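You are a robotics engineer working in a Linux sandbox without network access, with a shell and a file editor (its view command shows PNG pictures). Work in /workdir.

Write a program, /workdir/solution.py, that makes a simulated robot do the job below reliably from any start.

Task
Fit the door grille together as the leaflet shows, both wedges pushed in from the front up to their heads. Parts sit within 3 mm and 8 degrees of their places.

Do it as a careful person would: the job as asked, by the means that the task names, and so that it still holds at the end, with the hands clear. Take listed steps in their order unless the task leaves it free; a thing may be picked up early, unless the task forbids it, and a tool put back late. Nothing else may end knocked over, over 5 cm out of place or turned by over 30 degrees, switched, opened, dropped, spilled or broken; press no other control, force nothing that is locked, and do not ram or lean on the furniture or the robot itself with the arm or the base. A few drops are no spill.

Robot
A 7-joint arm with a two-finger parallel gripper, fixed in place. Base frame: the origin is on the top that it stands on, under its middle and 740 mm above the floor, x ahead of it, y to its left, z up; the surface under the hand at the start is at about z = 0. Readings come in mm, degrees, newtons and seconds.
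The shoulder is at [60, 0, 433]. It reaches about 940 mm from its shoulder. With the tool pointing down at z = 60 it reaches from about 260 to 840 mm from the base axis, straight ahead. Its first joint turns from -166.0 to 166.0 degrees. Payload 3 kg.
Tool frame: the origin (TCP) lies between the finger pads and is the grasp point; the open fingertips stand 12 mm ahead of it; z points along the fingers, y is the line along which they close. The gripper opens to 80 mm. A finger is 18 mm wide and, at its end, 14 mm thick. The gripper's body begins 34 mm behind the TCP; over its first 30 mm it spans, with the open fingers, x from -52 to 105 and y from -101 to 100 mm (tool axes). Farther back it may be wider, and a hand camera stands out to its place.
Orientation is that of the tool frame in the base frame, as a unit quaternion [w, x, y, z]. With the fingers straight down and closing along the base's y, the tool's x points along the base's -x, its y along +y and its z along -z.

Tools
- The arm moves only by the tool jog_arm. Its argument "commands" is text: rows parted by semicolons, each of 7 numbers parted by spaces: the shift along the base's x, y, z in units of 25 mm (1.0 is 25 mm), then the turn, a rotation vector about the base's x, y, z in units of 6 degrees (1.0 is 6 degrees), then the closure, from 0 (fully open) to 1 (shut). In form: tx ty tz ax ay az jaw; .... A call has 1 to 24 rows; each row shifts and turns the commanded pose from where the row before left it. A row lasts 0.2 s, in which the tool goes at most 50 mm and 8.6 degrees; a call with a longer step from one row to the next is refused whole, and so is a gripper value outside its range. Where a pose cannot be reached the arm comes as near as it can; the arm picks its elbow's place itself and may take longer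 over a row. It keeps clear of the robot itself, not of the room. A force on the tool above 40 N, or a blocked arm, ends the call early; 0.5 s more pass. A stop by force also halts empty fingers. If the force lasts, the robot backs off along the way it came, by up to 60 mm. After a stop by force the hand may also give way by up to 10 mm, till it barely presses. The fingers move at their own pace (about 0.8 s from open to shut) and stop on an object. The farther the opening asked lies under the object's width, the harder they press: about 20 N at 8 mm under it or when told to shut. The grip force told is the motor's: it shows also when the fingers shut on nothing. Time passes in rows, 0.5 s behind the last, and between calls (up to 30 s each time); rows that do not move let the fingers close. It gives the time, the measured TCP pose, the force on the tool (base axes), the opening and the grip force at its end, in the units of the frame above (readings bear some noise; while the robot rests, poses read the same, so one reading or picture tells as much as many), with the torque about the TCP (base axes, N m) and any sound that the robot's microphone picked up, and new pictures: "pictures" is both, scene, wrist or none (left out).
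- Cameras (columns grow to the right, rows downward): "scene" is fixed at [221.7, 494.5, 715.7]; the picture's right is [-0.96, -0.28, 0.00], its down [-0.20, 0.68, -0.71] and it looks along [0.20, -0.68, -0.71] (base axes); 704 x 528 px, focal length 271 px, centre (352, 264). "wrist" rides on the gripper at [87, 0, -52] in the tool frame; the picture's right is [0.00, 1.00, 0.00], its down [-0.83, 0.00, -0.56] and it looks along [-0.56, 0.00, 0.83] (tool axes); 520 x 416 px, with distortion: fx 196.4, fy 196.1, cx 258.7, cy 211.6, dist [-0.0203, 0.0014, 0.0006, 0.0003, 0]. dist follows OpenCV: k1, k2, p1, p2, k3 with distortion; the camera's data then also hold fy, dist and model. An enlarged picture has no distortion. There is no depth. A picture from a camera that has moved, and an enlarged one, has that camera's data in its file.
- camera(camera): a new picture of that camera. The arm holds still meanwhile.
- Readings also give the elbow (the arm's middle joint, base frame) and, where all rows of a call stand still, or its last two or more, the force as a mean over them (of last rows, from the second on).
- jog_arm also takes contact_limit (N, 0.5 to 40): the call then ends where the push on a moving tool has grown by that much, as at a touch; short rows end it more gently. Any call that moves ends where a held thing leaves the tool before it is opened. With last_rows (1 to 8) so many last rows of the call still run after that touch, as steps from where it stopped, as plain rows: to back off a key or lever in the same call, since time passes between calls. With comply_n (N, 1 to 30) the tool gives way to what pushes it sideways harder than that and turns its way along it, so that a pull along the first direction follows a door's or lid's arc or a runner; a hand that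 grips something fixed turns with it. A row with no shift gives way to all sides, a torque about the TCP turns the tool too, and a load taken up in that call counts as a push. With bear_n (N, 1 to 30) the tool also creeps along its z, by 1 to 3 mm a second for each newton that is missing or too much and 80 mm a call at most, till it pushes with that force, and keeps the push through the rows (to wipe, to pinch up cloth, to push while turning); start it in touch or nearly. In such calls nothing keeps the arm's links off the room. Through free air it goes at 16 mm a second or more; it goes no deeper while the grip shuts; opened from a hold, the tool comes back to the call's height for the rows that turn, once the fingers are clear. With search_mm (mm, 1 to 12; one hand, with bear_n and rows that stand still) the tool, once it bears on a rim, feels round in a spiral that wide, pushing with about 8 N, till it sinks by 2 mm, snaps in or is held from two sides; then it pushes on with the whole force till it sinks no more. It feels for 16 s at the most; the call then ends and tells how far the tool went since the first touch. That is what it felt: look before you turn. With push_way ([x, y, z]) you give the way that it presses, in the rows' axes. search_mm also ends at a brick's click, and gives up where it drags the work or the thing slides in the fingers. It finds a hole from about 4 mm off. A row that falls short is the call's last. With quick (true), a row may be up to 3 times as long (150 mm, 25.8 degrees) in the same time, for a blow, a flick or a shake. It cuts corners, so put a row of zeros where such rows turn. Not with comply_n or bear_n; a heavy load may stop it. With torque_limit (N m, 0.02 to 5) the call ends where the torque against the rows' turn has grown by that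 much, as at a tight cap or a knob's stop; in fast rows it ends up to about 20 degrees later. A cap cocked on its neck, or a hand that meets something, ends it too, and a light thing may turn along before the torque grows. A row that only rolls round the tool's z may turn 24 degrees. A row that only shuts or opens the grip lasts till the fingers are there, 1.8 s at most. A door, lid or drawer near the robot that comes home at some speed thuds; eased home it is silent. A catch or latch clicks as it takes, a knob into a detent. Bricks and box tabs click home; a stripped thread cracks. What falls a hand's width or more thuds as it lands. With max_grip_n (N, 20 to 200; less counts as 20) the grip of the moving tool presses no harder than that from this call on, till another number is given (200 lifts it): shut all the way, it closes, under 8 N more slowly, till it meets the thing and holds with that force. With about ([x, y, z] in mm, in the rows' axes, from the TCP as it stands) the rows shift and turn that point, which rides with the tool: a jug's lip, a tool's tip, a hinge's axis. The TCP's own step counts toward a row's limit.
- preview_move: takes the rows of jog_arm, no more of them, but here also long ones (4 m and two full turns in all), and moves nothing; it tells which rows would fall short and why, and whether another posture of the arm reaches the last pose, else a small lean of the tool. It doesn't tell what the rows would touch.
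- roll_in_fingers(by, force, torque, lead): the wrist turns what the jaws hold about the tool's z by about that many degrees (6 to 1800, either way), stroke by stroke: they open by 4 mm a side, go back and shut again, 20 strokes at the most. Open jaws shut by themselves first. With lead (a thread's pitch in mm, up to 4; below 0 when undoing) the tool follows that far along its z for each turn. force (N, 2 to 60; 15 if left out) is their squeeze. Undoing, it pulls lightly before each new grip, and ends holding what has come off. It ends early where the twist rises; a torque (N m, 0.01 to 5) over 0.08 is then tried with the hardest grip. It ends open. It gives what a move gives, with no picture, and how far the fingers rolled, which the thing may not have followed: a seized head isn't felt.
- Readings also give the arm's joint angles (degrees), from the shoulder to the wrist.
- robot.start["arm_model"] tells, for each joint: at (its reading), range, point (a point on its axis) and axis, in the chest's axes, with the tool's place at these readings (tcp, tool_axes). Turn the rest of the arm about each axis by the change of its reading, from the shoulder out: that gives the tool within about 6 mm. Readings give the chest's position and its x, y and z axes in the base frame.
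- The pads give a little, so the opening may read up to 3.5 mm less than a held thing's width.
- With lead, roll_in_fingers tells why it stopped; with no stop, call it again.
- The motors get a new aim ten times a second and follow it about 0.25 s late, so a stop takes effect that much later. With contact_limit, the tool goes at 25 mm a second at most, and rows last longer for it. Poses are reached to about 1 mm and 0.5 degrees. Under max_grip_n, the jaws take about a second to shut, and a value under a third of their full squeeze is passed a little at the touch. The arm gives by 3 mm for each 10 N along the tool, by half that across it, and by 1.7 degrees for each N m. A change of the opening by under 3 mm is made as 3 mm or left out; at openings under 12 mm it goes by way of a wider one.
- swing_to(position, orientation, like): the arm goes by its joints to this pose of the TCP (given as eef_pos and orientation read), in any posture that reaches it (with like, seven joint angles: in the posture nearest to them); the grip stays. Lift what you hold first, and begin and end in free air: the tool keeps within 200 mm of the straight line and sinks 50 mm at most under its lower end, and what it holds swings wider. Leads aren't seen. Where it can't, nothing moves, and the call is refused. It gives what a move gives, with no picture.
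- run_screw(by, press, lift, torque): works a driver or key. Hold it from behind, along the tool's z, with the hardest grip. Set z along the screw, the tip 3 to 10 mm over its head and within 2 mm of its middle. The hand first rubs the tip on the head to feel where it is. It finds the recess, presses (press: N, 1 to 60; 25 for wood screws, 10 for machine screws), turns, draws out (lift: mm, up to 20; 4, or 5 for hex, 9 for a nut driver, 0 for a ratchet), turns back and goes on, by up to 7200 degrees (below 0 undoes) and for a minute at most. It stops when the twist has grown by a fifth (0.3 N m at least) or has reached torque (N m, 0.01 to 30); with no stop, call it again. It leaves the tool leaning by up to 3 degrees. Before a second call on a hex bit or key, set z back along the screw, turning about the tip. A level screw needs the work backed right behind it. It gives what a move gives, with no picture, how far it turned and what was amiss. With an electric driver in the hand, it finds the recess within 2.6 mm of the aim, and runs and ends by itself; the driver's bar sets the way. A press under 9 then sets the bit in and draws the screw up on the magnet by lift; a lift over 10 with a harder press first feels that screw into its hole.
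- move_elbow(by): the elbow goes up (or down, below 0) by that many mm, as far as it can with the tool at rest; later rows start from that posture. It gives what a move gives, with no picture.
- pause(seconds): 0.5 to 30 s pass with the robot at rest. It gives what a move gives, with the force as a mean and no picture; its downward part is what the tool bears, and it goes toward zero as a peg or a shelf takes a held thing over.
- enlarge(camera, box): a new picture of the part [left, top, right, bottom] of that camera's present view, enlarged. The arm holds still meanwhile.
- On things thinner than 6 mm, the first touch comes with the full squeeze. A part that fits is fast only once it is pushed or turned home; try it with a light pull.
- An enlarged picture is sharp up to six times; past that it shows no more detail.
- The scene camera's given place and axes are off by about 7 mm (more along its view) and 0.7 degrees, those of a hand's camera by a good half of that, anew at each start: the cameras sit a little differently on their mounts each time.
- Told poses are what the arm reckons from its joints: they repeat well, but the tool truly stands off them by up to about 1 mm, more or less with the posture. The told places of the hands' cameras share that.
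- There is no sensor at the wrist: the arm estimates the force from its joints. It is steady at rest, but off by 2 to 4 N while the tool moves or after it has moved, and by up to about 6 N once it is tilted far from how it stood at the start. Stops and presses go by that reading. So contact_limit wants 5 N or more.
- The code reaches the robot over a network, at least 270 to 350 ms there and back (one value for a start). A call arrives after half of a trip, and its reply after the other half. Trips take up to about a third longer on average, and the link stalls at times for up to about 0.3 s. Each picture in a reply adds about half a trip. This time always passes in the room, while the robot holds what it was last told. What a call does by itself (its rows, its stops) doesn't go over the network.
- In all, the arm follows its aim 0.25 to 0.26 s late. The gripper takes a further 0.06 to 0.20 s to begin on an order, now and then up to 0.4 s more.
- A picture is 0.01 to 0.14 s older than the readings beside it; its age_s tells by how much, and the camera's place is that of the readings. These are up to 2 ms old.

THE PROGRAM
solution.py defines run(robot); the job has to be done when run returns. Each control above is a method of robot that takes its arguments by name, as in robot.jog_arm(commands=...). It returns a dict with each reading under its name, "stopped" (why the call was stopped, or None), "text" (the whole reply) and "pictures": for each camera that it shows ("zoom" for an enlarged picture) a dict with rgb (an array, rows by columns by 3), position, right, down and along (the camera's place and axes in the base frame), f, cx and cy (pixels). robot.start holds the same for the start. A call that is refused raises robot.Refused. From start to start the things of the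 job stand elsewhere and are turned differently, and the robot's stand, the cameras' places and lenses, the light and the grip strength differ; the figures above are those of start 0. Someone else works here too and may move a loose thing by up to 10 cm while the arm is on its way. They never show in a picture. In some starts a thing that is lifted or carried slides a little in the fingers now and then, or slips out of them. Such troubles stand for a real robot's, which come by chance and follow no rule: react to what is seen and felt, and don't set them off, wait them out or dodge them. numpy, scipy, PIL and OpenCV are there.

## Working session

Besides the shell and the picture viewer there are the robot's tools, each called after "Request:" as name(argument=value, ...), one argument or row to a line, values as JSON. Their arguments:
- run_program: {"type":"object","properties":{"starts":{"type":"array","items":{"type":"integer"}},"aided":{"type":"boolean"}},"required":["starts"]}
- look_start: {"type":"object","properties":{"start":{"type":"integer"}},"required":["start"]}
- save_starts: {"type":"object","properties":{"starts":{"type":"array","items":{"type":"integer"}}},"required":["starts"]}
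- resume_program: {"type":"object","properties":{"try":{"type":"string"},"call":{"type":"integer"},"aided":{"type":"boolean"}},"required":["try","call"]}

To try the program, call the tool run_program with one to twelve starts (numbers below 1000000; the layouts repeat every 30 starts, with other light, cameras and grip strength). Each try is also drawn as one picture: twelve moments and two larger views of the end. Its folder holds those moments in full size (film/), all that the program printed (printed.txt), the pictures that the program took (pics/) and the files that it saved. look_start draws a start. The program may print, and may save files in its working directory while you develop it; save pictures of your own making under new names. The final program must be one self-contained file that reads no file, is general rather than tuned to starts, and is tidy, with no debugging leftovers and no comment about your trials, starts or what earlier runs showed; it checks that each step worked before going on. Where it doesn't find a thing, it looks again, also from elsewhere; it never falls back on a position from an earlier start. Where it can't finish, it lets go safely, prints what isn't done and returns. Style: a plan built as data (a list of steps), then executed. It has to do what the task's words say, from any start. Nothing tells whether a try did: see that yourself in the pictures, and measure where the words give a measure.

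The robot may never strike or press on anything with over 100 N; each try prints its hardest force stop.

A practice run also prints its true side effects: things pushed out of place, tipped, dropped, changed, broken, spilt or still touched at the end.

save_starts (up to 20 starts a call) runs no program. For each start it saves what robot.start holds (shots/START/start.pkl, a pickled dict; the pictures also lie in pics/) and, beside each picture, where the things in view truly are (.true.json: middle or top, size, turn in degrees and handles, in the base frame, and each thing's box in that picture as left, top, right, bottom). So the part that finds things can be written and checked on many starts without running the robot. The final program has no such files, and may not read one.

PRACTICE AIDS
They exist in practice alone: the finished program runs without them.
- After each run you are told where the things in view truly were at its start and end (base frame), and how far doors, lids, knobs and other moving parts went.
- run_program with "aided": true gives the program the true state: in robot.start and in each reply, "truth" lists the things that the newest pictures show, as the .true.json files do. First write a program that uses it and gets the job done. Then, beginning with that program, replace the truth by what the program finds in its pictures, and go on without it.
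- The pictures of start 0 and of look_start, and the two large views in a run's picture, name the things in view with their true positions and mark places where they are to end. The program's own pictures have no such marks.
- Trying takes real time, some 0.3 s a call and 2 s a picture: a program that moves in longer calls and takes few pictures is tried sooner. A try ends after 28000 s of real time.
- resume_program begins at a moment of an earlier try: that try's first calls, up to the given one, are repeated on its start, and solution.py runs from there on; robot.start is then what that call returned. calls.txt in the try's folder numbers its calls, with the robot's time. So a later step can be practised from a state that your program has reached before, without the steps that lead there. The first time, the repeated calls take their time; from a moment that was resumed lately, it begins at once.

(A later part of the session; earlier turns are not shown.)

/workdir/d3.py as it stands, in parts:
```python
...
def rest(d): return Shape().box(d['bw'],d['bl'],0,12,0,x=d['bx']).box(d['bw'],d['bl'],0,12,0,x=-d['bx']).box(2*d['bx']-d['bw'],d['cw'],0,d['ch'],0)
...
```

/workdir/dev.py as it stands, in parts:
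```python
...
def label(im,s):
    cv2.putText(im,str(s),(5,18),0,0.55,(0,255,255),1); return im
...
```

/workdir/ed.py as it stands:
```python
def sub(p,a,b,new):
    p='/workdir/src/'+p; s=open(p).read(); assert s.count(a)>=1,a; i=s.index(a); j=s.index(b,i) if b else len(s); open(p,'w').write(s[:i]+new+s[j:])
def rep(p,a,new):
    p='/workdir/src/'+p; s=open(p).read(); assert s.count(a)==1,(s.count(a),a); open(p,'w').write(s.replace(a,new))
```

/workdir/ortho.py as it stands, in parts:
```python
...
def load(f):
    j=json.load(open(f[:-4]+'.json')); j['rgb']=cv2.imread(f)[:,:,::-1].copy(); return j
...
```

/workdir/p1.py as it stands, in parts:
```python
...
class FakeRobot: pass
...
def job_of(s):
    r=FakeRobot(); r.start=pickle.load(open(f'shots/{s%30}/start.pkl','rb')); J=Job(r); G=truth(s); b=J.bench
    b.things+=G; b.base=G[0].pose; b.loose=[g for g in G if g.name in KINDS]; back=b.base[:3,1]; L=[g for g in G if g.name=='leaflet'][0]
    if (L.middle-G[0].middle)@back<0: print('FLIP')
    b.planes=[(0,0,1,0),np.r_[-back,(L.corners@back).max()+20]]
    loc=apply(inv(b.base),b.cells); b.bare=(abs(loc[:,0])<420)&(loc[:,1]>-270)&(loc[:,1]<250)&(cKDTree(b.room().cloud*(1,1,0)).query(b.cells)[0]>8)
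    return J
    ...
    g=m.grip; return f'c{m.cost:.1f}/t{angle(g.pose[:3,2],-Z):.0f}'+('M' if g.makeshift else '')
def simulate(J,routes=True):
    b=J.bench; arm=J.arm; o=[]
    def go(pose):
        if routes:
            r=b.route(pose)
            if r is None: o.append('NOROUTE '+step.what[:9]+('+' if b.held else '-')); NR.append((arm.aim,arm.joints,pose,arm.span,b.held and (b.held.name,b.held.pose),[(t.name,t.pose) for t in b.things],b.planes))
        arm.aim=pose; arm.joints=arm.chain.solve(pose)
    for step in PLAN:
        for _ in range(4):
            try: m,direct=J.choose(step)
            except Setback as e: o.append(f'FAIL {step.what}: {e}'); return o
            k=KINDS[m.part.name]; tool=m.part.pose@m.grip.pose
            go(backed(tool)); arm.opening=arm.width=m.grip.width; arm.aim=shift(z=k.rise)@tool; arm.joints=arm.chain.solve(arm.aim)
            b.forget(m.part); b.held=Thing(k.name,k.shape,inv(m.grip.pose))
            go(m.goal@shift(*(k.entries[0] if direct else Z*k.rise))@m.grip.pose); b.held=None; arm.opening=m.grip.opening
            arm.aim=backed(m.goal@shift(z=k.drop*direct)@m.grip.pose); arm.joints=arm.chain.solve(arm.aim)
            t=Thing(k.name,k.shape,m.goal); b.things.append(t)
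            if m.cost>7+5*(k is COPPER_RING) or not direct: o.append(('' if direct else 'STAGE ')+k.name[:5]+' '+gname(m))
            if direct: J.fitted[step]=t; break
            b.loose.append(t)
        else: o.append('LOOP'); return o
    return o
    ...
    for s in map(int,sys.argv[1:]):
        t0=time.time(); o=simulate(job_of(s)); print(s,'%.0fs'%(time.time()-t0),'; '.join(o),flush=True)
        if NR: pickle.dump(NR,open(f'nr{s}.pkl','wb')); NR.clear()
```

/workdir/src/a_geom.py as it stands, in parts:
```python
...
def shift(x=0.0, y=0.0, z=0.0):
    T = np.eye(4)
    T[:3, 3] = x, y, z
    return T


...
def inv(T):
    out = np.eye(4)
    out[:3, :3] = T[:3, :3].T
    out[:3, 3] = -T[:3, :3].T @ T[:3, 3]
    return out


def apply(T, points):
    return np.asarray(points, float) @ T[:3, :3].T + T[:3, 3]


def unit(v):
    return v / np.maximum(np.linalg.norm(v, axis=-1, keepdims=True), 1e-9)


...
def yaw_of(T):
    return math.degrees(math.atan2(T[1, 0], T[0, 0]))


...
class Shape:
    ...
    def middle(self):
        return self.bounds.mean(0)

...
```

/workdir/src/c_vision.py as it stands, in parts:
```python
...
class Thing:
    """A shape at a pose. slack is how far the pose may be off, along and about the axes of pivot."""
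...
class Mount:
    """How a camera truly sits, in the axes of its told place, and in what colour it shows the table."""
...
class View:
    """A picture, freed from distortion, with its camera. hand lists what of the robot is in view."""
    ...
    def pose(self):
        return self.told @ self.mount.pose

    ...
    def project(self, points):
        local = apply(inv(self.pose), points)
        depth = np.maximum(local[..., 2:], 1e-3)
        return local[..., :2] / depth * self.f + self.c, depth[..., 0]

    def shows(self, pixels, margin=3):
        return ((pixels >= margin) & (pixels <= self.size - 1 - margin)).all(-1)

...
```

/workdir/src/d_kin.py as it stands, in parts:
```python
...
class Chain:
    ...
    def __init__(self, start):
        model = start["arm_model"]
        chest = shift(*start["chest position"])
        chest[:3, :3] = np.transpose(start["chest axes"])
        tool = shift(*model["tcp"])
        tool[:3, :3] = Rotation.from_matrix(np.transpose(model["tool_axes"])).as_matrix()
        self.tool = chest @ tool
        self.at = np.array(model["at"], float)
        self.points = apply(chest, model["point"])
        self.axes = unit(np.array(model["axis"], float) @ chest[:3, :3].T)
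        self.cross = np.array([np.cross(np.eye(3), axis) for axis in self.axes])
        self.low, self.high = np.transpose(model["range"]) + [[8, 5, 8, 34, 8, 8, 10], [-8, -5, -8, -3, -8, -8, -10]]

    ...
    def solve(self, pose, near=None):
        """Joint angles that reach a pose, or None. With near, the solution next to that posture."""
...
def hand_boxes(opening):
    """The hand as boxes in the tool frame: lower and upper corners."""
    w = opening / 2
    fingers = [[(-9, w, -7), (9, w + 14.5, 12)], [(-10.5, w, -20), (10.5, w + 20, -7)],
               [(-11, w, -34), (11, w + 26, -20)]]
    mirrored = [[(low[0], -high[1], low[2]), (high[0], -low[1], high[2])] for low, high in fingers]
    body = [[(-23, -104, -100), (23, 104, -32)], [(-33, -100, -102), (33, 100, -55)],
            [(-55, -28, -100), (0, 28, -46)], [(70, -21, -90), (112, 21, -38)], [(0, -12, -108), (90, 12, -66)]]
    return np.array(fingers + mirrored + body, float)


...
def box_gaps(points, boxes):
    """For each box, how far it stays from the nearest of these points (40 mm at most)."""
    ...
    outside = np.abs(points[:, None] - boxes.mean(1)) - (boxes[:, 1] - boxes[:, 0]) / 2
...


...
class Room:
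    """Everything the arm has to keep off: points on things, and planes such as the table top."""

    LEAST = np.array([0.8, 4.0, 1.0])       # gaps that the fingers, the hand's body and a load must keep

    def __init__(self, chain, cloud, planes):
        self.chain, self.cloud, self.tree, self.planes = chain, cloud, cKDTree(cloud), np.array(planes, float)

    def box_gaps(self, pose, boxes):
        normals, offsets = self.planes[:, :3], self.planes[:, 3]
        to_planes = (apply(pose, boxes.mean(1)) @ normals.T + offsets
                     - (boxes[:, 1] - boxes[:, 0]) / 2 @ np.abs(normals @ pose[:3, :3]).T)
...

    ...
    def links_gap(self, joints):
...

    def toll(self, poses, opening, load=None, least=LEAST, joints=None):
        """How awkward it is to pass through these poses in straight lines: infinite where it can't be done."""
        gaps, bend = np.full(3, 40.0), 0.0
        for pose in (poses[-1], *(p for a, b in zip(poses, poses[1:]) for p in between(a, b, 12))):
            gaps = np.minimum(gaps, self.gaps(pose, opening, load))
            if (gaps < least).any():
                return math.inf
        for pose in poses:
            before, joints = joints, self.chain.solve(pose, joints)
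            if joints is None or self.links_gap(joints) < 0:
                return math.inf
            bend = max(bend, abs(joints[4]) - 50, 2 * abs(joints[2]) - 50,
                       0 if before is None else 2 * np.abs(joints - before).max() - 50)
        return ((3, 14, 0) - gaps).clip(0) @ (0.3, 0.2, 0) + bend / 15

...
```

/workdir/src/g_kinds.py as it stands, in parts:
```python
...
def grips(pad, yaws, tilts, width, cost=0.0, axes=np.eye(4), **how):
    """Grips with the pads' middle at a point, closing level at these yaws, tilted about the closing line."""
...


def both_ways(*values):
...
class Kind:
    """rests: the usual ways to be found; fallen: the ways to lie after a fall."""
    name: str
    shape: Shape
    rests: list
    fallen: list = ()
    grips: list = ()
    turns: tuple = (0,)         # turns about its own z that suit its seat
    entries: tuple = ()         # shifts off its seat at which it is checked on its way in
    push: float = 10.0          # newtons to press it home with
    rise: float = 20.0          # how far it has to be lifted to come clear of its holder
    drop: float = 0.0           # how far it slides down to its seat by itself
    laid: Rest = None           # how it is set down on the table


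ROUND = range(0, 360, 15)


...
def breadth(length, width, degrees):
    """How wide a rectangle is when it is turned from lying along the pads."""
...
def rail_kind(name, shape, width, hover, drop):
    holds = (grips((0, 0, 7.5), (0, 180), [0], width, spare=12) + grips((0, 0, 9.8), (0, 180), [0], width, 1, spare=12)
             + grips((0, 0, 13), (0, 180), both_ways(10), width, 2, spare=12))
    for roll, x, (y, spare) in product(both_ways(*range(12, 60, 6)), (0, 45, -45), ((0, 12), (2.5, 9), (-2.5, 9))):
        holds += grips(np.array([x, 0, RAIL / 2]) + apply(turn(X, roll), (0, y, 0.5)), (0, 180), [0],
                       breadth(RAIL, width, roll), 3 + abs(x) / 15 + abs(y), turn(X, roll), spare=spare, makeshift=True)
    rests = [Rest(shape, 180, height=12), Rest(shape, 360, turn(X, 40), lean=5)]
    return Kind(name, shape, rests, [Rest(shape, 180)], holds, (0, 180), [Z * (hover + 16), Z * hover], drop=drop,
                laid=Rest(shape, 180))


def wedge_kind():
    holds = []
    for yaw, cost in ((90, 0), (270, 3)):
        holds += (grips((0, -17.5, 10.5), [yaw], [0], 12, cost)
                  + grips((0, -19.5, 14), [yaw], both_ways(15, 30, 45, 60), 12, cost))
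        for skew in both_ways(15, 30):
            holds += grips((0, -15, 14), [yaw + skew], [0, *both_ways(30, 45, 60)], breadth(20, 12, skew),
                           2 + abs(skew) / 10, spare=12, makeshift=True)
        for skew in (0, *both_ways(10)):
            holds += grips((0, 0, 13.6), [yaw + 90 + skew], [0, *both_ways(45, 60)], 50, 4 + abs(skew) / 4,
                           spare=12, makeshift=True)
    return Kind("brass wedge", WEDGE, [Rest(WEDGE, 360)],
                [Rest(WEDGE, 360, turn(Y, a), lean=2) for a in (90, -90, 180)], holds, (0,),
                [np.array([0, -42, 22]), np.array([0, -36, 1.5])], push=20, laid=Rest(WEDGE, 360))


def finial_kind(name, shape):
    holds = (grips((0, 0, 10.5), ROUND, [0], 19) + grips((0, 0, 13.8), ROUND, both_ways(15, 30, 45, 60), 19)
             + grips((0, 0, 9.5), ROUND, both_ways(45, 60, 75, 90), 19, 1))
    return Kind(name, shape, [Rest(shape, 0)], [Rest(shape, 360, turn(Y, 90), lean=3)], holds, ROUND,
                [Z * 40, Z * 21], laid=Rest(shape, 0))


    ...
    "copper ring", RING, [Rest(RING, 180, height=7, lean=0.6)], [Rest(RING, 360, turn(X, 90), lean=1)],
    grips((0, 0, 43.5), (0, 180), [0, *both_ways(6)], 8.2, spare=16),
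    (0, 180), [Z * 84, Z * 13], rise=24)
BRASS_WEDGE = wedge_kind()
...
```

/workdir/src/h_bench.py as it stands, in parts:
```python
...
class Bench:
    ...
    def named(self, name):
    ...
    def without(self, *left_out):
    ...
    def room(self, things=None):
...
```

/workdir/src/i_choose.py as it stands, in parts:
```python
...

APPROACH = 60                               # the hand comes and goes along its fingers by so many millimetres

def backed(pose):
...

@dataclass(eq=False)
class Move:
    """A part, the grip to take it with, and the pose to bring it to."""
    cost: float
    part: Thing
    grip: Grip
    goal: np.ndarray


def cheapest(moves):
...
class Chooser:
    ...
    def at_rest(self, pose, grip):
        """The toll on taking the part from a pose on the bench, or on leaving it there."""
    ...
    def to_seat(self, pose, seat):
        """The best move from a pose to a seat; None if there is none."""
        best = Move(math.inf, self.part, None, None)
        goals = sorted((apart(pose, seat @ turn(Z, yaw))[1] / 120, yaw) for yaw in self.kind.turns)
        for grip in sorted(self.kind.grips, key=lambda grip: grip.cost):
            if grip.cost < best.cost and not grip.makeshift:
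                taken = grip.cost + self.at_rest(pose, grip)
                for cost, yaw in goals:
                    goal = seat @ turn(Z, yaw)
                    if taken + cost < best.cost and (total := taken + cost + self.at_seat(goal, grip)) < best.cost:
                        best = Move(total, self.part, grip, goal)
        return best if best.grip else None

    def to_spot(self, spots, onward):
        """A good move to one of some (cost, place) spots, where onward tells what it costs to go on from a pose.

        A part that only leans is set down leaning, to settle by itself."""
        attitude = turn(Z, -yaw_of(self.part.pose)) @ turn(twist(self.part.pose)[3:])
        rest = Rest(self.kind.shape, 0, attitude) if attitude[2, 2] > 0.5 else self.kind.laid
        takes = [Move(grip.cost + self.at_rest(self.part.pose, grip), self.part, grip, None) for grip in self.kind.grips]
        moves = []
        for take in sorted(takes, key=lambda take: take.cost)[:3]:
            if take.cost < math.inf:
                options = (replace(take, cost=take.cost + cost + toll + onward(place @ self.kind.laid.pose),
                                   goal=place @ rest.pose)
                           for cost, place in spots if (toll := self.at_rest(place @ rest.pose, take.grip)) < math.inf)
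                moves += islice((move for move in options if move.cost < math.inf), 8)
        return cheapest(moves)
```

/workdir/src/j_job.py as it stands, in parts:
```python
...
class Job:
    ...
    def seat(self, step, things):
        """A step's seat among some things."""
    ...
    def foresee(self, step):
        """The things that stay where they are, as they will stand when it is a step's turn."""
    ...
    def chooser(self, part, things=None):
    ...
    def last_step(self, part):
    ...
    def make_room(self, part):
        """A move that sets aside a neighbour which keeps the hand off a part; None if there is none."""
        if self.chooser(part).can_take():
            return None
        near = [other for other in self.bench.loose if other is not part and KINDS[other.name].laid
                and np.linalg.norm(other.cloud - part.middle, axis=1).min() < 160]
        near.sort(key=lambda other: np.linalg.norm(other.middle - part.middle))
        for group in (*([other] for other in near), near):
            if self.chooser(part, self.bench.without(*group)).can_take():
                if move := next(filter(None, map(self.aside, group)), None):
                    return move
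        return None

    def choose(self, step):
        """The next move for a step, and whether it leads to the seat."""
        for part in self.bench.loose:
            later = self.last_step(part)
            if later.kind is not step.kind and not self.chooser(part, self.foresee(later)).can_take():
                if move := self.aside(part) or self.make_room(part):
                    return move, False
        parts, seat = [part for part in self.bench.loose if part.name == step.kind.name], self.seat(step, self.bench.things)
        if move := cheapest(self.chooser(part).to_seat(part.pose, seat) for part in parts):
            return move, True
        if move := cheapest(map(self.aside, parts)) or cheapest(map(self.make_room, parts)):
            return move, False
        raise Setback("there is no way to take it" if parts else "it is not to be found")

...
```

```bash
cd /workdir; export OMP_NUM_THREADS=1 OPENBLAS_NUM_THREADS=1
python - <<'E'
from ed import *
rep('i_choose.py','''    """A part, the grip to take it with, and the pose to bring it to."""
    cost: float
    part: Thing
    grip: Grip
    goal: np.ndarray
''','''    """A part, the grip to take it with, and the pose to bring it to: its seat, or else one at a place on the table."""
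    cost: float
    part: Thing
    grip: Grip
    goal: np.ndarray = None
    place: np.ndarray = None
''')
rep('i_choose.py','goal=place @ rest.pose)','goal=place @ rest.pose, place=place)')
rep('i_choose.py','self.part, None, None)','self.part, None)')
rep('i_choose.py','self.part, grip, None)','self.part, grip)')
s=open('/workdir/src/j_job.py').read()
s=s.replace('''"""The next move for a step, and whether it leads to the seat."""''','''"""The next move for a step: one that makes way, or else the one to its seat."""''').replace('return move, False','return move').replace('return move, True','return move')
s=s.replace('''        if move := cheapest(self.chooser(part).to_seat(part.pose, seat) for part in parts):
            return move
        if move := cheapest(map(self.aside, parts)) or cheapest(map(self.make_room, parts)):
''','''        if move := (cheapest(self.chooser(part).to_seat(part.pose, seat) for part in parts)
                    or cheapest(map(self.aside, parts)) or cheapest(map(self.make_room, parts))):
''')
open('/workdir/src/j_job.py','w').write(s)
s=open('/workdir/p1.py').read()
s=s.replace("try: m,direct=J.choose(step)","try: m=J.choose(step); direct=m.place is None").replace("t=Thing(k.name,k.shape,m.goal);","t=Thing(k.name,k.shape,m.goal if direct else m.place@k.laid.pose);").replace("range(4):","range(7):")
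s=s.replace("o.append(f'FAIL {step.what}: {e}'); return o","o.append(f'FAIL {step.what}: {e}'); diagnose(J,step); return o")
s=s.replace("def simulate(",'''def near_misses(c,pose,n=4):
    rows=[]
    for g in c.kind.grips:
        tool=pose@g.pose; way=[shift(z=c.kind.rise)@tool,tool,backed(tool)]
        gaps=np.min([c.room.gaps(p,g.opening) for p in way],0)[:2]; m=(gaps-Room.LEAST[:2]).min()
        if m>-25:
            q=[c.room.chain.solve(p) for p in way]; ok=[x is not None for x in q]; l=min([c.room.links_gap(x) for x in q if x is not None] or [0])
            w=int(np.argmin([c.room.gaps(p,g.opening)[:2].min() for p in way])); bx=int(np.argmin(c.room.box_gaps(way[w],hand_boxes(g.opening))-np.r_[[0.8]*6,[4]*5]))
            rows.append((min(m,l)-6*ok.count(False),f'    {"M" if g.makeshift else "d"} z{tool[:3,2].round(2)} x{tool[:3,0].round(1)} gaps{gaps.round(1)} box{bx}@{w} ik{"".join(str(int(k)) for k in ok)} link{l:.0f} toll{c.at_rest(pose,g):.1f}'))
    for r in sorted(rows,key=lambda r:-r[0])[:n]: print(r[1])
def diagnose(J,step):
    if not os.environ.get('WHY'): return
    b=J.bench
    for p in b.loose:
        if p.name==step.kind.name:
            print('  ',p.name,p.middle.round(),round(yaw_of(p.pose)),'local',apply(inv(b.base),p.middle).round(),'others',[(o.name[:4],o.middle[:2].round()) for o in b.loose if o is not p and np.linalg.norm(o.middle-p.middle)<170]); near_misses(J.chooser(p),p.pose)
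def simulate(''')
s=s.replace("o=simulate(job_of(s))","o=simulate(job_of(s),not os.environ.get('WHY'))")
open('/workdir/p1.py','w').write(s)
E
(WHY=1 timeout 570 python p1.py 12 14 18 > a.txt 2>&1 &) ; WHY=1 timeout 570 python p1.py 5 9 19 > b.txt 2>&1; sleep 5; cat a.txt b.txt
```

```text
   copper ring [740. 120.  29.] 180 local [-320. -125.   29.] others [('copp', array([740.,  60.])), ('copp', array([660., 120.])), ('copp', array([660.,  60.])), ('bud ', array([600., 195.]))]
    d z[-0.1   0.   -0.99] x[-1.   0.   0.1] gaps[26.6 34.6] box4@1 ik111 link88 toll1.0
    d z[-0.1   0.   -0.99] x[ 1.  -0.  -0.1] gaps[26.6 34.6] box1@1 ik111 link88 toll1.0
    d z[ 0.  0. -1.] x[-1.  0.  0.] gaps[26.6 34.6] box4@1 ik111 link88 toll1.0
    d z[ 0.  0. -1.] x[ 1. -0.  0.] gaps[26.6 34.6] box1@1 ik111 link88 toll1.0
   copper ring [740.  60.  29.] 180 local [-320.  -65.   29.] others [('copp', array([740., 120.])), ('copp', array([660., 120.])), ('copp', array([660.,  60.]))]
    d z[ 0.  0. -1.] x[-1.  0.  0.] gaps[26.  34.6] box1@1 ik111 link88 toll1.0
    d z[ 0.  0. -1.] x[ 1. -0.  0.] gaps[26.  34.6] box4@1 ik111 link88 toll1.0
    d z[ 0.1  -0.   -0.99] x[-1.   0.  -0.1] gaps[26.  32.2] box1@1 ik111 link72 toll1.0
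    d z[ 0.1  -0.   -0.99] x[ 1.  -0.   0.1] gaps[26.  34.6] box4@1 ik111 link73 toll1.0
   copper ring [660. 120.  29.] 180 local [-240. -125.   29.] others [('copp', array([740., 120.])), ('copp', array([740.,  60.])), ('copp', array([660.,  60.])), ('bud ', array([600., 195.]))]
    d z[-0.1   0.   -0.99] x[ 1.  -0.  -0.1] gaps[26.6 32.2] box1@1 ik111 link88 toll1.0
    d z[-0.1   0.   -0.99] x[-1.   0.   0.1] gaps[26.6 34.6] box4@1 ik111 link88 toll1.0
    d z[ 0.  0. -1.] x[ 1. -0.  0.] gaps[26.6 34.6] box1@1 ik111 link77 toll1.0
    d z[ 0.  0. -1.] x[-1.  0.  0.] gaps[26.6 34.6] box4@1 ik111 link76 toll1.0
   copper ring [660.  60.  29.] 180 local [-240.  -65.   29.] others [('copp', array([740., 120.])), ('copp', array([740.,  60.])), ('copp', array([660., 120.])), ('bud ', array([600., 195.]))]
    d z[ 0.  0. -1.] x[ 1. -0.  0.] gaps[26.  34.6] box4@1 ik111 link42 toll1.0
    d z[ 0.  0. -1.] x[-1.  0.  0.] gaps[26.  33.5] box1@1 ik111 link41 toll1.0
    d z[-0.1   0.   -0.99] x[ 1.  -0.  -0.1] gaps[26.  32.2] box4@1 ik111 link59 toll1.0
    d z[-0.1   0.   -0.99] x[-1.   0.   0.1] gaps[26.  34.6] box1@1 ik111 link59 toll1.0
12 27s STAGE ball  c2.5/t15; STAGE bud f c4.6/t30; STAGE slott c7.1/t0; FAIL copper ring 1: there is no way to take it
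   brass wedge [167. 146.  10.] -98 local [249. -40.  10.] others [('ball', array([210., 102.]))]
    d z[-0.7   0.1  -0.71] x[-0.7  0.1  0.7] gaps[ 2.1 -9.8] box7@2 ik111 link9 tollinf
    d z[-0.5   0.07 -0.87] x[-0.9  0.1  0.5] gaps[  2.6 -13.3] box6@0 ik111 link-1 tollinf
    M z[-0.5  -0.06 -0.87] x[-0.9 -0.1  0.5] gaps[ 2.6 -8.8] box9@1 ik110 link7 tollinf
    M z[-0.46 -0.19 -0.87] x[-0.8 -0.3  0.5] gaps[  2.6 -14.9] box6@1 ik111 link-5 tollinf
14 61s STAGE bud f c4.6/t0; STAGE ball  c5.9/t30; STAGE slott c6.9/t0; FAIL right wedge: there is no way to take it
   brass wedge [  34. -158.   10.] 104 local [334. -68.  10.] others [('bud ', array([  10., -301.])), ('ball', array([ 113., -211.]))]
    M z[-0.29  0.65 -0.71] x[-0.3  0.6  0.7] gaps[ 1.7 -1.3] box6@0 ik111 link-9 tollinf
    M z[-0.17  0.69 -0.71] x[-0.2  0.7  0.7] gaps[ 1.7 -4.6] box7@1 ik111 link10 tollinf
    M z[-0.05  0.71 -0.71] x[-0.   0.7  0.7] gaps[ 1.7 -4.7] box6@1 ik111 link33 tollinf
    M z[ 0.62  0.6  -0.5 ] x[0.4 0.3 0.9] gaps[  2.5 -17. ] box6@0 ik111 link27 tollinf
18 36s STAGE ball  c1.8/t15; STAGE slott c6.9/t0; FAIL right wedge: there is no way to take it
   brass wedge [172. -77.  10.] 144 local [ 294. -222.   10.] others [('ball', array([ 192., -117.]))]
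    M z[-0.65 -0.29 -0.71] x[-0.6 -0.3  0.7] gaps[ 2.1 -1.5] box6@0 ik111 link53 tollinf
    M z[-0.67 -0.55 -0.5 ] x[-0.4 -0.3  0.9] gaps[ 2.5 -8.4] box8@1 ik111 link27 tollinf
    M z[-0.79 -0.35 -0.5 ] x[-0.5 -0.2  0.9] gaps[ 2.5 -8.4] box8@1 ik111 link27 tollinf
    M z[-0.49  0.51 -0.71] x[-0.5  0.5  0.7] gaps[  1.7 -11. ] box6@0 ik111 link27 tollinf
5 36s STAGE slott c5.3/t0; STAGE brass c11.3/t30M; FAIL right wedge: there is no way to take it
   slotted rail [ 353. -338.   10.] 134 local [-19. -65.  10.] others [('cap ', array([ 408., -257.]))]
    M z[-0.27 -0.26 -0.93] x[ 0.7 -0.7  0. ] gaps[ -7.5 -11.2] box6@1 ik111 link37 tollinf
    M z[-0.27 -0.26 -0.93] x[-0.7  0.7 -0. ] gaps[ -7.5 -11.2] box6@1 ik111 link38 tollinf
    M z[-0.27 -0.26 -0.93] x[ 0.7 -0.7  0. ] gaps[ -9.  -11.5] box6@0 ik111 link57 tollinf
    M z[-0.27 -0.26 -0.93] x[-0.7  0.7 -0. ] gaps[ -9.  -11.5] box6@0 ik111 link57 tollinf
9 30s FAIL slotted rail: there is no way to take it
   bud finial [ 185. -329.   22.] -97 local [107. -53.  22.] others []
    d z[-0.16 -0.21 -0.97] x[ 0.6  0.8 -0.3] gaps[3.3 3.7] box8@1 ik111 link12 tollinf
    d z[-0.2  -0.16 -0.97] x[ 0.8  0.6 -0.3] gaps[3.3 3.2] box8@1 ik111 link12 tollinf
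    d z[ 0.56 -0.43 -0.71] x[ 0.6 -0.4  0.7] gaps[-4.9 -1.9] box6@1 ik111 link25 tollinf
    d z[-0.26 -0.66 -0.71] x[-0.3 -0.7  0.7] gaps[-2.9 -3.3] box9@1 ik111 link48 tollinf
19 144s STAGE slott c6.0/t0; brass c9.4/t45; FAIL bud finial: there is no way to take it
```

```bash
cd /workdir; export OMP_NUM_THREADS=1 OPENBLAS_NUM_THREADS=1
python - <<'E'
from ed import *
import re
rep('d_kin.py','LEAST = np.array([0.8, 4.0, 1.0]) ','LEAST = np.array([0.5, 1.5, 1.0]) ')
rep('d_kin.py','return ((3, 14, 0) - gaps).clip(0) @ (0.3, 0.2, 0) + bend / 15','return ((3, 14) - gaps[:2]).clip(0) @ (0.3, 0.2) + ((1, 4) - gaps[:2]).clip(0) @ (6, 2) + bend / 15')
rep('d_kin.py','[-8, -5, -8, -3, -8, -8, -10]','[-8, -5, -8, -2, -8, -8, -10]')
rep('g_kinds.py','''    rise: float = 20.0          # how far it has to be lifted to come clear of its holder
''','''    rise: float = 8.0           # how far it has to be lifted to come clear of what it rests on
    approach: float = 55.0      # how far the hand comes and goes along its fingers
''')
rep('g_kinds.py','''    laid: Rest = None           # how it is set down on the table
''','''    laid: Rest = None           # how it is set down on the table

    def backed(self, tool):
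        return tool @ shift(z=-self.approach)
''')
rep('g_kinds.py','''both_ways(15, 30, 45, 60), 19)
''','''both_ways(12, 22, 32, 45), 19)
''')
rep('g_kinds.py','''grips((0, -19.5, 14), [yaw], both_ways(15, 30, 45, 60), 12, cost))''','''grips((0, -19.5, 14), [yaw], both_ways(15, 30, 45), 12, cost))''')
rep('g_kinds.py','''[yaw + skew], [0, *both_ways(30, 45, 60)]''','''[yaw + skew], [0, *both_ways(30, 40, 49)]''')
rep('g_kinds.py','''for skew in both_ways(15, 30):
            holds += grips((0, -15, 14),''','''for skew in (0, *both_ways(10, 20, 30)):
            holds += grips((0, -15, 14.5),''')
rep('g_kinds.py','''for skew in (0, *both_ways(10)):
            holds += grips((0, 0, 13.6), [yaw + 90 + skew], [0, *both_ways(45, 60)]''','''for skew in (0, *both_ways(7, 14)):
            holds += grips((0, 0, 13.6), [yaw + 90 + skew], [0, *both_ways(30, 40, 48)]''')
rep('g_kinds.py','push=20, laid','push=20, approach=30,\n                laid')
rep('g_kinds.py','''grips((0, 0, 43.5), (0, 180), [0, *both_ways(6)], 8.2, spare=16),''','''grips((0, 0, 43.5), (0, 180), [0, *both_ways(6)], 8.2, spare=16)
    + grips((0, 0, 46), (0, 180), both_ways(11, 16), 8.2, 1, spare=16),''')
rep('g_kinds.py','drop=drop,\n                laid','rise=15,\n                drop=drop, laid')
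sub('i_choose.py','APPROACH = 60','@dataclass','')
s=open('src/i_choose.py').read(); open('src/i_choose.py','w').write(s.replace('backed(','self.kind.backed('))
s=open('p1.py').read(); s=s.replace('tool,backed(tool)','tool,c.kind.backed(tool)').replace('go(backed','go(k.backed').replace('aim=backed','aim=k.backed').replace('def near_misses(c,pose,n=4)','def near_misses(c,pose,n=int(os.environ.get("WHY",1)))'); open('p1.py','w').write(s)
E
grep -A12 '"slotted rail"' shots/9/pics/000_scene.true.json | tr -d ' \n'; echo
(WHY=3 timeout 570 python p1.py 12 14 18 > a.txt 2>&1 &) ; WHY=3 timeout 570 python p1.py 5 9 19 > b.txt 2>&1; sleep 15; cat a.txt b.txt
```

```text
{"time_s":0.0,"things":[{"name":"twistedpicket","centre":[513.0,-640.0,95.0],"size":[15.0,15.0,174.0],"yaw":135.0,"tilt":0,"foot_top_z":[8.0,182.0],"box":[268,209,276,252]},{"name":"ballfinial","centre":[423.0,-154.0,21.0],"size":[22.0,22.0,43.0],"yaw":-145.0,"tilt":0,"foot_top_z":[0.0,43.0],"box":[296,336,305,354]},{"name":"beadedpicket","centre":[435.0,-562.0,95.0],"size":[21.0,21.0,174.0],"yaw":135.0,"tilt":0,"foot_top_z":[8.0,182.0],"box":[292,216,299,261]},{"name":"budfinial","centre":[277.0,-67.0,22.0],"size":[19.0,19.0,44.0],"yaw":-84.0,"tilt":0,"foot_top_z":[0.0,44.0],"box":[366,357,375,376]},{"name":"twistedpicket","centre":[474.0,-601.0,95.0],"size":[15.0,15.0,174.0],"yaw":135.0,"tilt":0,"foot_top_z":[8.0,182.0],"box":[279,213,287,257]},{"name":"ballfinial","centre":[50.0,-277.0,21.0],"size":[22.0,22.0,43.0],"yaw":-30.0,"tilt":0,"foot_top_z":[0.0,43.0],"box":[435,295,444,311]},{"name":"copperring","centre":[608.0,-509.0,29.0],"size":[37.0,10.0,45.0],"yaw":135.0,"tilt":0,"foot_top_z":[7.0,52.0],"box":[235,264,244,277]},{"name":"copperring","centre":[566.0,-551.0,29.0],"size":[37.0,10.0,45.0],"yaw":135.0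,"tilt":0,"foot_top_z":[7.0,52.0],"box":[250,258,260,270]},{"name":"copperring","centre":[552.0,-452.0,29.0],"size":[37.0,10.0,45.0],"yaw":135.0,"tilt":0,"foot_top_z":[7.0,52.0],"box":[251,272,261,285]},{"name":"copperring","centre":[509.0,-495.0,29.0],"size":[37.0,10.0,45.0],"yaw":135.0,"tilt":0,"foot_top_z":[7.0,52.0],"box":[267,265,277,277]},{"name":"slottedrail","centre":[353.0,-338.0,10.0],"size":[236.0,24.0,8.0],"yaw":134.0,"tilt":32,"foot_top_z":[0.0,20.0],"box":[293,286,363,319]},{"name":"caprail","centre":[408.0,-257.0,16.0],"size":[236.0,28.0,8.0],"yaw":135.0,"tilt":0,"foot_top_z":[12.0,20.0],"box":[271,300,346,341]},{"name":"brasswedge","centre":[355.0,-127.0,10.0],"size":[12.0,50.0,19.0],"yaw":-12.0,"tilt":0,"foot_top_z":[0.0,19.0],"box":[329,343,336,364]},{"name":"brasswedge","centre":[207.0,-169.0,10.0],"size":[12.0,50.0,19.0],"yaw":112.0,"tilt":0,"foot_top_z":[0.0,19.0],"box":[382,332,400,344]},{"name":"leaflet","centre":[21.0,-487.0,133.0],"size":[420.0,193.0,265.0],"yaw":130.0,"tilt":0,"foot_top_z":[0.0,265.0],"box":[357,177,509,306]}]}
12 63s STAGE bud f c7.4/t22; STAGE slott c7.0/t0; STAGE brass c16.2/t30M; brass c8.2/t45
   brass wedge [167. 146.  10.] -98 local [249. -40.  10.] others [('bud ', array([334., 135.])), ('ball', array([210., 102.]))]
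    M z[-0.64 -0.02 -0.77] x[-0.8 -0.   0.6] gaps[ 2.7 -4.8] box9@1 ik111 link-7 tollinf
    d z[-0.7   0.1  -0.71] x[-0.7  0.1  0.7] gaps[ 2.1 -5.5] box7@1 ik111 link7 tollinf
    M z[-0.64  0.09 -0.77] x[-0.8  0.1  0.6] gaps[ 2.7 -5.6] box9@1 ik111 link17 tollinf
14 58s STAGE slott c6.9/t0; FAIL right wedge: there is no way to take it
5 50s STAGE slott c5.3/t0; STAGE brass c9.7/t40M; STAGE brass c13.7/t49M
9 30s STAGE slott c14.6/t30M
19 42s STAGE slott c6.0/t0; brass c9.4/t45; bud f c13.6/t22
```

```bash
cd /workdir; export OMP_NUM_THREADS=1 OPENBLAS_NUM_THREADS=1; cat a.txt | tail -1
python - <<'E'
from ed import *
rep('d_kin.py','''[(70, -21, -90), (112, 21, -38)], [(0, -12, -108), (90, 12, -66)]]''','''[(87, -21, -80), (112, 21, -39)],
            [(69, -21, -90), (100, 21, -51)], [(0, -12, -108), (90, 12, -66)]]''')
rep('g_kinds.py','''        for skew in (0, *both_ways(7, 14)):''','''            holds += grips((0, 12, 13.6), [yaw + skew], both_ways(40, 48), 14, 6 + abs(skew) / 10, makeshift=True)
        for skew in (0, *both_ways(7, 14)):''')
E
cat > d28.py <<'E'
from dev import *
ims=[]
for s in range(20):
    st=pickle.load(open(f'shots/{s}/start.pkl','rb')); v=View(st['pictures']['scene'],Mount((1,)*6))
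    T=shift(*st['eef_pos']); T[:3,:3]=Rotation.from_quat(np.roll(st['orientation'],-1)).as_matrix()
    e=apply(inv(T),v.pose[:3,3]); px,d=v.project(apply(T,[[120,0,-60],[-60,0,-60],[0,0,10],[0,0,-130]]))
    if v.shows(px,5).all(): ims.append((d.mean()/abs(unit(e+Z*60)[1])**2,s,v,T,e))
ims.sort(key=lambda a:a[0]); out=[]
for _,s,v,T,e in ims[:4]:
    print(s,e.round()); sc=4; im=cv2.resize(np.ascontiguousarray(v.rgb[:,:,::-1]),None,fx=sc,fy=sc,interpolation=cv2.INTER_CUBIC)
    for lo,hi in hand_boxes(80)[8:]:
        C=np.array(list(product(*zip(lo,hi)))); p=(v.project(apply(T,C))[0]+.5)*sc
        cv2.polylines(im,[cv2.convexHull(p.astype('i4'))],True,(0,255,0),1)
    c=(v.project(apply(T,[[25,0,-65]]))[0][0]*sc).astype(int); r=int(130*v.f[0]/np.linalg.norm(e)*sc)
    M=np.array([[320/r,0,320-c[0]*320/r],[0,320/r,240-c[1]*320/r]]); out.append(label(cv2.warpAffine(im,M,(640,480)),s))
cv2.imwrite('pics/t.png',np.vstack([np.hstack(out[:2]),np.hstack(out[2:])]))
E
python d28.py
```

```text
18 43s STAGE ball  c2.3/t22; STAGE slott c6.9/t0; STAGE ball  c1.5/t12; STAGE brass c17.5/t48M
10 [  29.  608. -193.]
17 [ -11. -268. -313.]
8 [ 292.  280. -121.]
16 [ 299. -311. -136.]
```

View /workdir/pics/t.png

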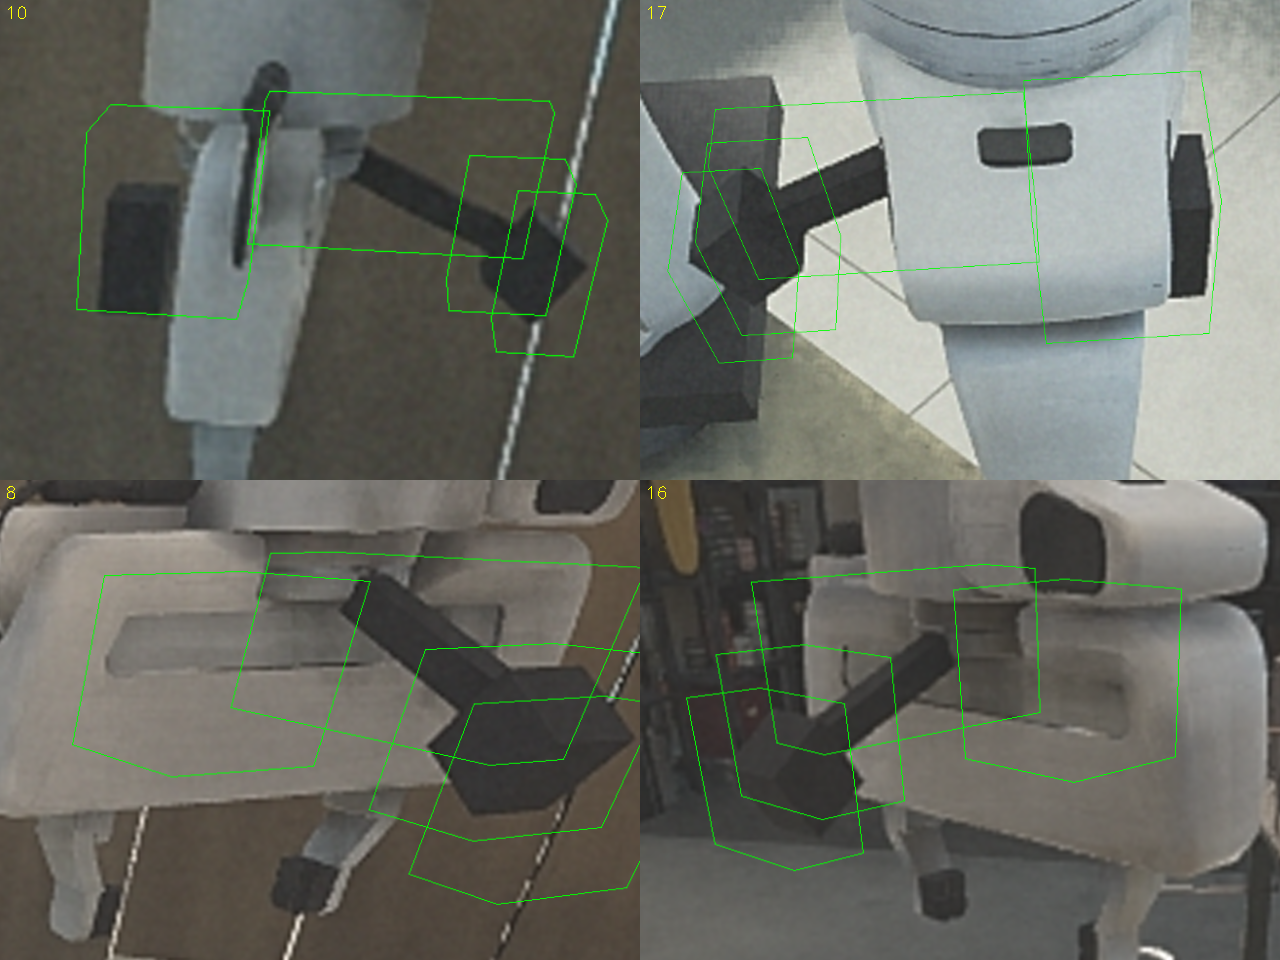

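```bash
cd /workdir; export OMP_NUM_THREADS=1 OPENBLAS_NUM_THREADS=1
python - <<'E'
from ed import *
rep('d_kin.py','''[(0, -12, -108), (90, 12, -66)]]''','''[(0, -12, -108), (90, 12, -66)], [(-26, -95, -145), (26, 95, -100)]]''')
rep('d_kin.py','''[(-33, -100, -102), (33, 100, -55)]''','''[(-31, -100, -102), (31, 100, -55)]''')
rep('d_kin.py','''[(-55, -28, -100), (0, 28, -46)]''','''[(-53, -28, -92), (0, 28, -47)]''')
E
rm -f nr*.pkl; (timeout 1200 python p1.py 14 0 2 4 6 8 10 12 16 18 > a.txt 2>&1 &) ; (timeout 1200 python p1.py 1 3 5 7 9 11 13 15 17 19 > b.txt 2>&1 &); sleep 560; cat a.txt b.txt
```

```text
14 87s STAGE slott c6.9/t0; FAIL right wedge: there is no way to take it
0 60s STAGE slott c7.0/t0; STAGE brass c15.0/t40M
2 89s STAGE slott c12.1/t36M; STAGE bud f c1.3/t12; STAGE brass c13.4/t49M
4 59s STAGE slott c7.1/t0; STAGE brass c11.5/t40M
6 59s STAGE slott c8.7/t42M; STAGE brass c10.5/t40M
8 77s STAGE bud f c3.3/t12; STAGE slott c6.6/t0; STAGE brass c15.4/t48M
10 64s STAGE slott c6.9/t0
1 77s NOROUTE left twis-; STAGE slott c7.0/t0
3 68s STAGE slott c7.0/t0; bud f c12.1/t22
5 78s STAGE slott c5.3/t0; STAGE brass c9.5/t40M; STAGE brass c12.8/t49M
7 113s STAGE ball  c4.0/t22; STAGE slott c10.2/t42M; FAIL right ball finial: there is no way to take it
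9 52s STAGE slott c14.6/t30M
11 61s STAGE slott c6.9/t0; STAGE brass c6.1/t45; STAGE brass c13.7/t49M
13 56s STAGE slott c7.0/t0
15 49s STAGE slott c9.9/t10; brass c7.5/t45
```

```bash
cd /workdir; export OMP_NUM_THREADS=1 OPENBLAS_NUM_THREADS=1; sleep 150; tail -n 3 a.txt; tail -n 2 b.txt
(WHY=6 timeout 400 python p1.py 14 > a.txt 2>&1 &) ; WHY=6 timeout 400 python p1.py 7 > b.txt 2>&1; sleep 15; cat a.txt b.txt
```

```text
12 95s STAGE bud f c7.4/t22; STAGE slott c7.0/t0; STAGE brass c15.8/t30M; brass c8.2/t45
16 64s STAGE slott c10.1/t36M; STAGE brass c9.5/t30M; STAGE brass c10.4/t30M
18 62s STAGE ball  c2.3/t22; STAGE slott c6.9/t0; STAGE brass c14.1/t40M
17 61s STAGE slott c5.5/t0; brass c7.9/t15; STAGE brass c20.1/t49M
19 65s STAGE slott c5.8/t0; brass c9.0/t45
   brass wedge [167. 146.  10.] -98 local [249. -40.  10.] others [('bud ', array([334., 135.])), ('ball', array([210., 102.]))]
Traceback (most recent call last):
  File "/workdir/p1.py", line 39, in simulate
    try: m=J.choose(step); direct=m.place is None
           ~~~~~~~~^^^^^^
  File "/workdir/src/j_job.py", line 89, in choose
    raise Setback("there is no way to take it" if parts else "it is not to be found")
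dev.Setback: there is no way to take it

During handling of the above exception, another exception occurred:

Traceback (most recent call last):
  File "/workdir/p1.py", line 54, in <module>
    t0=time.time(); o=simulate(job_of(s),not os.environ.get('WHY')); print(s,'%.0fs'%(time.time()-t0),'; '.join(o),flush=True)
                      ~~~~~~~~^^^^^^^^^^^^^^^^^^^^^^^^^^^^^^^^^^^^^
  File "/workdir/p1.py", line 40, in simulate
    except Setback as e: o.append(f'FAIL {step.what}: {e}'); diagnose(J,step); return o
                                                             ~~~~~~~~^^^^^^^^
  File "/workdir/p1.py", line 29, in diagnose
    print('  ',p.name,p.middle.round(),round(yaw_of(p.pose)),'local',apply(inv(b.base),p.middle).round(),'others',[(o.name[:4],o.middle[:2].round()) for o in b.loose if o is not p and np.linalg.norm(o.middle-p.middle)<170]); near_misses(J.chooser(p),p.pose)
                                                                                                                                                                                                                                 ~~~~~~~~~~~^^^^^^^^^^^^^^^^^^^^^
  File "/workdir/p1.py", line 21, in near_misses
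    w=int(np.argmin([c.room.gaps(p,g.opening)[:2].min() for p in way])); bx=int(np.argmin(c.room.box_gaps(way[w],hand_boxes(g.opening))-np.r_[[0.8]*6,[4]*5]))
                                                                                          ~~~~~~~~~~~~~~~~~~~~~~~~~~~~~~~~~~~~~~~~~~~~~^~~~~~~~~~~~~~~~~~~~~
ValueError: operands could not be broadcast together with shapes (13,) (11,) 
   ball finial [176.   7.  21.] 178 local [294.  38.  21.] others [('bud ', array([274.,  19.]))]
Traceback (most recent call last):
  File "/workdir/p1.py", line 39, in simulate
    try: m=J.choose(step); direct=m.place is None
           ~~~~~~~~^^^^^^
  File "/workdir/src/j_job.py", line 89, in choose
    raise Setback("there is no way to take it" if parts else "it is not to be found")
dev.Setback: there is no way to take it

During handling of the above exception, another exception occurred:

Traceback (most recent call last):
  File "/workdir/p1.py", line 54, in <module>
    t0=time.time(); o=simulate(job_of(s),not os.environ.get('WHY')); print(s,'%.0fs'%(time.time()-t0),'; '.join(o),flush=True)
                      ~~~~~~~~^^^^^^^^^^^^^^^^^^^^^^^^^^^^^^^^^^^^^
  File "/workdir/p1.py", line 40, in simulate
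    except Setback as e: o.append(f'FAIL {step.what}: {e}'); diagnose(J,step); return o
                                                             ~~~~~~~~^^^^^^^^
  File "/workdir/p1.py", line 29, in diagnose
    print('  ',p.name,p.middle.round(),round(yaw_of(p.pose)),'local',apply(inv(b.base),p.middle).round(),'others',[(o.name[:4],o.middle[:2].round()) for o in b.loose if o is not p and np.linalg.norm(o.middle-p.middle)<170]); near_misses(J.chooser(p),p.pose)
                                                                                                                                                                                                                                 ~~~~~~~~~~~^^^^^^^^^^^^^^^^^^^^^
  File "/workdir/p1.py", line 21, in near_misses
    w=int(np.argmin([c.room.gaps(p,g.opening)[:2].min() for p in way])); bx=int(np.argmin(c.room.box_gaps(way[w],hand_boxes(g.opening))-np.r_[[0.8]*6,[4]*5]))
                                                                                          ~~~~~~~~~~~~~~~~~~~~~~~~~~~~~~~~~~~~~~~~~~~~~^~~~~~~~~~~~~~~~~~~~~
ValueError: operands could not be broadcast together with shapes (13,) (11,) 
```

```bash
cd /workdir; export OMP_NUM_THREADS=1 OPENBLAS_NUM_THREADS=1; sed -i 's/np.r_\[\[0.8\]\*6,\[4\]\*5\]/np.r_[[0.5]*6,[1.5]*7]/' p1.py
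cat > d29.py <<'E'
from p1 import *
for s,name,k in ((14,'brass wedge',1),(7,'ball finial',1)):
    J=job_of(s); b=J.bench; p=min(b.named(name),key=lambda t:np.linalg.norm(t.middle)); print(s,p.middle)
    for nm,things in (('now',b.things),('fixed',b.without(*b.loose)),('later',J.foresee(J.last_step(p)))):
        print(' ',nm); near_misses(J.chooser(p,things),p.pose,3)
E
python d29.py 2>&1 | tail -30
```

```text
14 [167. 146.  10.]
  now
    M z[-0.64 -0.02 -0.77] x[-0.8 -0.   0.6] gaps[ 2.7 -1.2] box6@1 ik111 link5 tollinf
    M z[-0.5  -0.02 -0.87] x[-0.9 -0.   0.5] gaps[ 3.1 -2.1] box10@1 ik111 link17 tollinf
    M z[-0.64  0.09 -0.77] x[-0.8  0.1  0.6] gaps[ 2.7 -3.3] box12@2 ik111 link29 tollinf
  fixed
    M z[-0.66  0.35 -0.67] x[-0.6  0.3  0.7] gaps[1.7 1.2] box6@1 ik111 link12 tollinf
    M z[-0.64 -0.02 -0.77] x[-0.8 -0.   0.6] gaps[2.7 1.1] box10@1 ik111 link5 tollinf
    M z[-0.5  -0.02 -0.87] x[-0.9 -0.   0.5] gaps[ 3.1 -2.1] box10@1 ik111 link17 tollinf
  later
    M z[-0.66  0.35 -0.67] x[-0.6  0.3  0.7] gaps[1.7 1.2] box6@1 ik111 link12 tollinf
    M z[-0.5  -0.02 -0.87] x[-0.9 -0.   0.5] gaps[ 3.1 -2.1] box10@1 ik111 link13 tollinf
    M z[-0.71  0.23 -0.67] x[-0.6  0.2  0.7] gaps[ 1.7 -4.3] box12@0 ik111 link-4 tollinf
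7 [176.   7.  21.]
  now
    d z[-0.62 -0.33 -0.71] x[-0.6 -0.3  0.7] gaps[ 1.3 -5.5] box9@0 ik111 link-2 tollinf
    d z[-0.6   0.37 -0.71] x[-0.6  0.4  0.7] gaps[-3.  -6.5] box9@1 ik111 link21 tollinf
    d z[-0.6   0.37 -0.71] x[-0.6  0.4  0.7] gaps[ 1.3 -7. ] box6@0 ik111 link24 tollinf
  fixed
    d z[-0.62 -0.33 -0.71] x[-0.6 -0.3  0.7] gaps[ 1.3 -5.5] box9@0 ik111 link-2 tollinf
    d z[-0.6   0.37 -0.71] x[-0.6  0.4  0.7] gaps[-3.  -6.5] box9@1 ik111 link21 tollinf
    d z[-0.6   0.37 -0.71] x[-0.6  0.4  0.7] gaps[ 1.3 -7. ] box6@0 ik111 link24 tollinf
  later
    d z[-0.6   0.37 -0.71] x[-0.6  0.4  0.7] gaps[-3.  -6.5] box9@1 ik111 link21 tollinf
    d z[-0.6   0.37 -0.71] x[-0.6  0.4  0.7] gaps[ 1.3 -7. ] box6@0 ik111 link24 tollinf
    d z[-0.68  0.21 -0.71] x[-0.7  0.2  0.7] gaps[ 1.3 -8.2] box9@0 ik111 link15 tollinf
```

```bash
cd /workdir; export OMP_NUM_THREADS=1 OPENBLAS_NUM_THREADS=1
python - <<'E'
from ed import *
rep('d_kin.py','LEAST = np.array([0.5, 1.5, 1.0]) ','LEAST = np.array([0.5, 0.5, 1.0]) ')
sub('g_kinds.py','def wedge_kind','    return Kind("brass','''def wedge_kind():
    holds = []
    for yaw, cost in ((90, 0), (270, 3)):
        holds += (grips((0, -17.5, 10.5), [yaw], [0], 12, cost)
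                  + grips((0, -19.5, 14), [yaw], both_ways(15, 30, 45), 12, cost))
        for skew in range(-30, 31, 6):
            holds += grips((0, -15, 14.5), [yaw + skew], [0, *both_ways(30, 40, 45, 50)], breadth(20, 12, skew),
                           2 + abs(skew) / 10, spare=12, makeshift=True)
            for y in (8, 15):
                holds += grips((0, y, 13.6), [yaw + skew], both_ways(36, 42, 48), 14, 6 + abs(skew) / 10, makeshift=True)
        for skew in range(-15, 16, 5):
            holds += grips((0, 0, 13.6), [yaw + 90 + skew], [0, *both_ways(30, 40, 48)], 50, 4 + abs(skew) / 4,
                           spare=12, makeshift=True)
''')
rep('g_kinds.py','''both_ways(45, 60, 75, 90), 19, 1))''','''both_ways(45, 60, 75, 90), 19, 1)
             + grips((0, 0, 34), ROUND, [0, *both_ways(*range(14, 68, 7))], 21.6, 4, makeshift=True))''')
E
python d29.py 2>&1 | tail -30 | grep -A2 "now\|fixed"; (WHY=6 timeout 400 python p1.py 14 > a.txt 2>&1 &) ; WHY=6 timeout 400 python p1.py 7 > b.txt 2>&1; sleep 25; cat a.txt b.txt
```

```text
  now
    M z[-0.64  0.02 -0.77] x[-0.8  0.   0.6] gaps[2.7 1. ] box7@1 ik111 link15 toll15.4
    M z[-0.5   0.02 -0.87] x[-0.9  0.   0.5] gaps[ 3.1 -2.2] box10@1 ik111 link20 tollinf
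--
  fixed
    M z[-0.67  0.33 -0.67] x[-0.6  0.3  0.7] gaps[1.7 1.7] box6@1 ik111 link10 tollinf
    M z[-0.64  0.02 -0.77] x[-0.8  0.   0.6] gaps[2.7 1.1] box10@1 ik111 link15 toll15.1
--
  now
    M z[-0.55  0.17 -0.82] x[ 0.8 -0.2 -0.6] gaps[19.  -1.9] box6@1 ik111 link43 tollinf
    M z[-0.72  0.22 -0.66] x[-0.6  0.2  0.8] gaps[21.5 -3.8] box9@0 ik111 link21 tollinf
--
  fixed
    M z[-0.57  0.02 -0.82] x[ 0.8 -0.  -0.6] gaps[21.7  4.4] box9@1 ik111 link19 toll1.9
    M z[-0.56 -0.13 -0.82] x[ 0.8  0.2 -0.6] gaps[21.1  3.8] box6@1 ik111 link12 toll2.5
14 38s STAGE slott c6.9/t0; STAGE brass c24.0/t40M; ball  c9.3/t22
7 64s STAGE ball  c4.0/t22; STAGE slott c10.2/t42M; STAGE bud f c8.3/t45; STAGE ball  c11.5/t35M
```

```bash
cd /workdir; cat ov.py; python ov.py runs/022_start10 252 279 0.8
```

```text
import sys,glob,cv2
from ortho import tile
d,a,b=sys.argv[1],int(sys.argv[2]),int(sys.argv[3]); sc=float(sys.argv[4]) if len(sys.argv)>4 else 1
fs=[f for f in sorted(glob.glob(d+'/o*.jpg')) if a<=int(f.split('/')[-1][1:].split('_')[0])<=b]
ims=[]
for f in fs:
    im=cv2.resize(cv2.imread(f),None,fx=sc,fy=sc,interpolation=cv2.INTER_AREA); cv2.putText(im,f.split('/')[-1][1:-4],(5,im.shape[0]-8),0,0.5,(0,255,255),1); ims.append(im)
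tile(ims,min(len(ims),int(3/sc) if len(ims)!=4 else 2 if sc==1 else 4)); print(len(fs))
9
```

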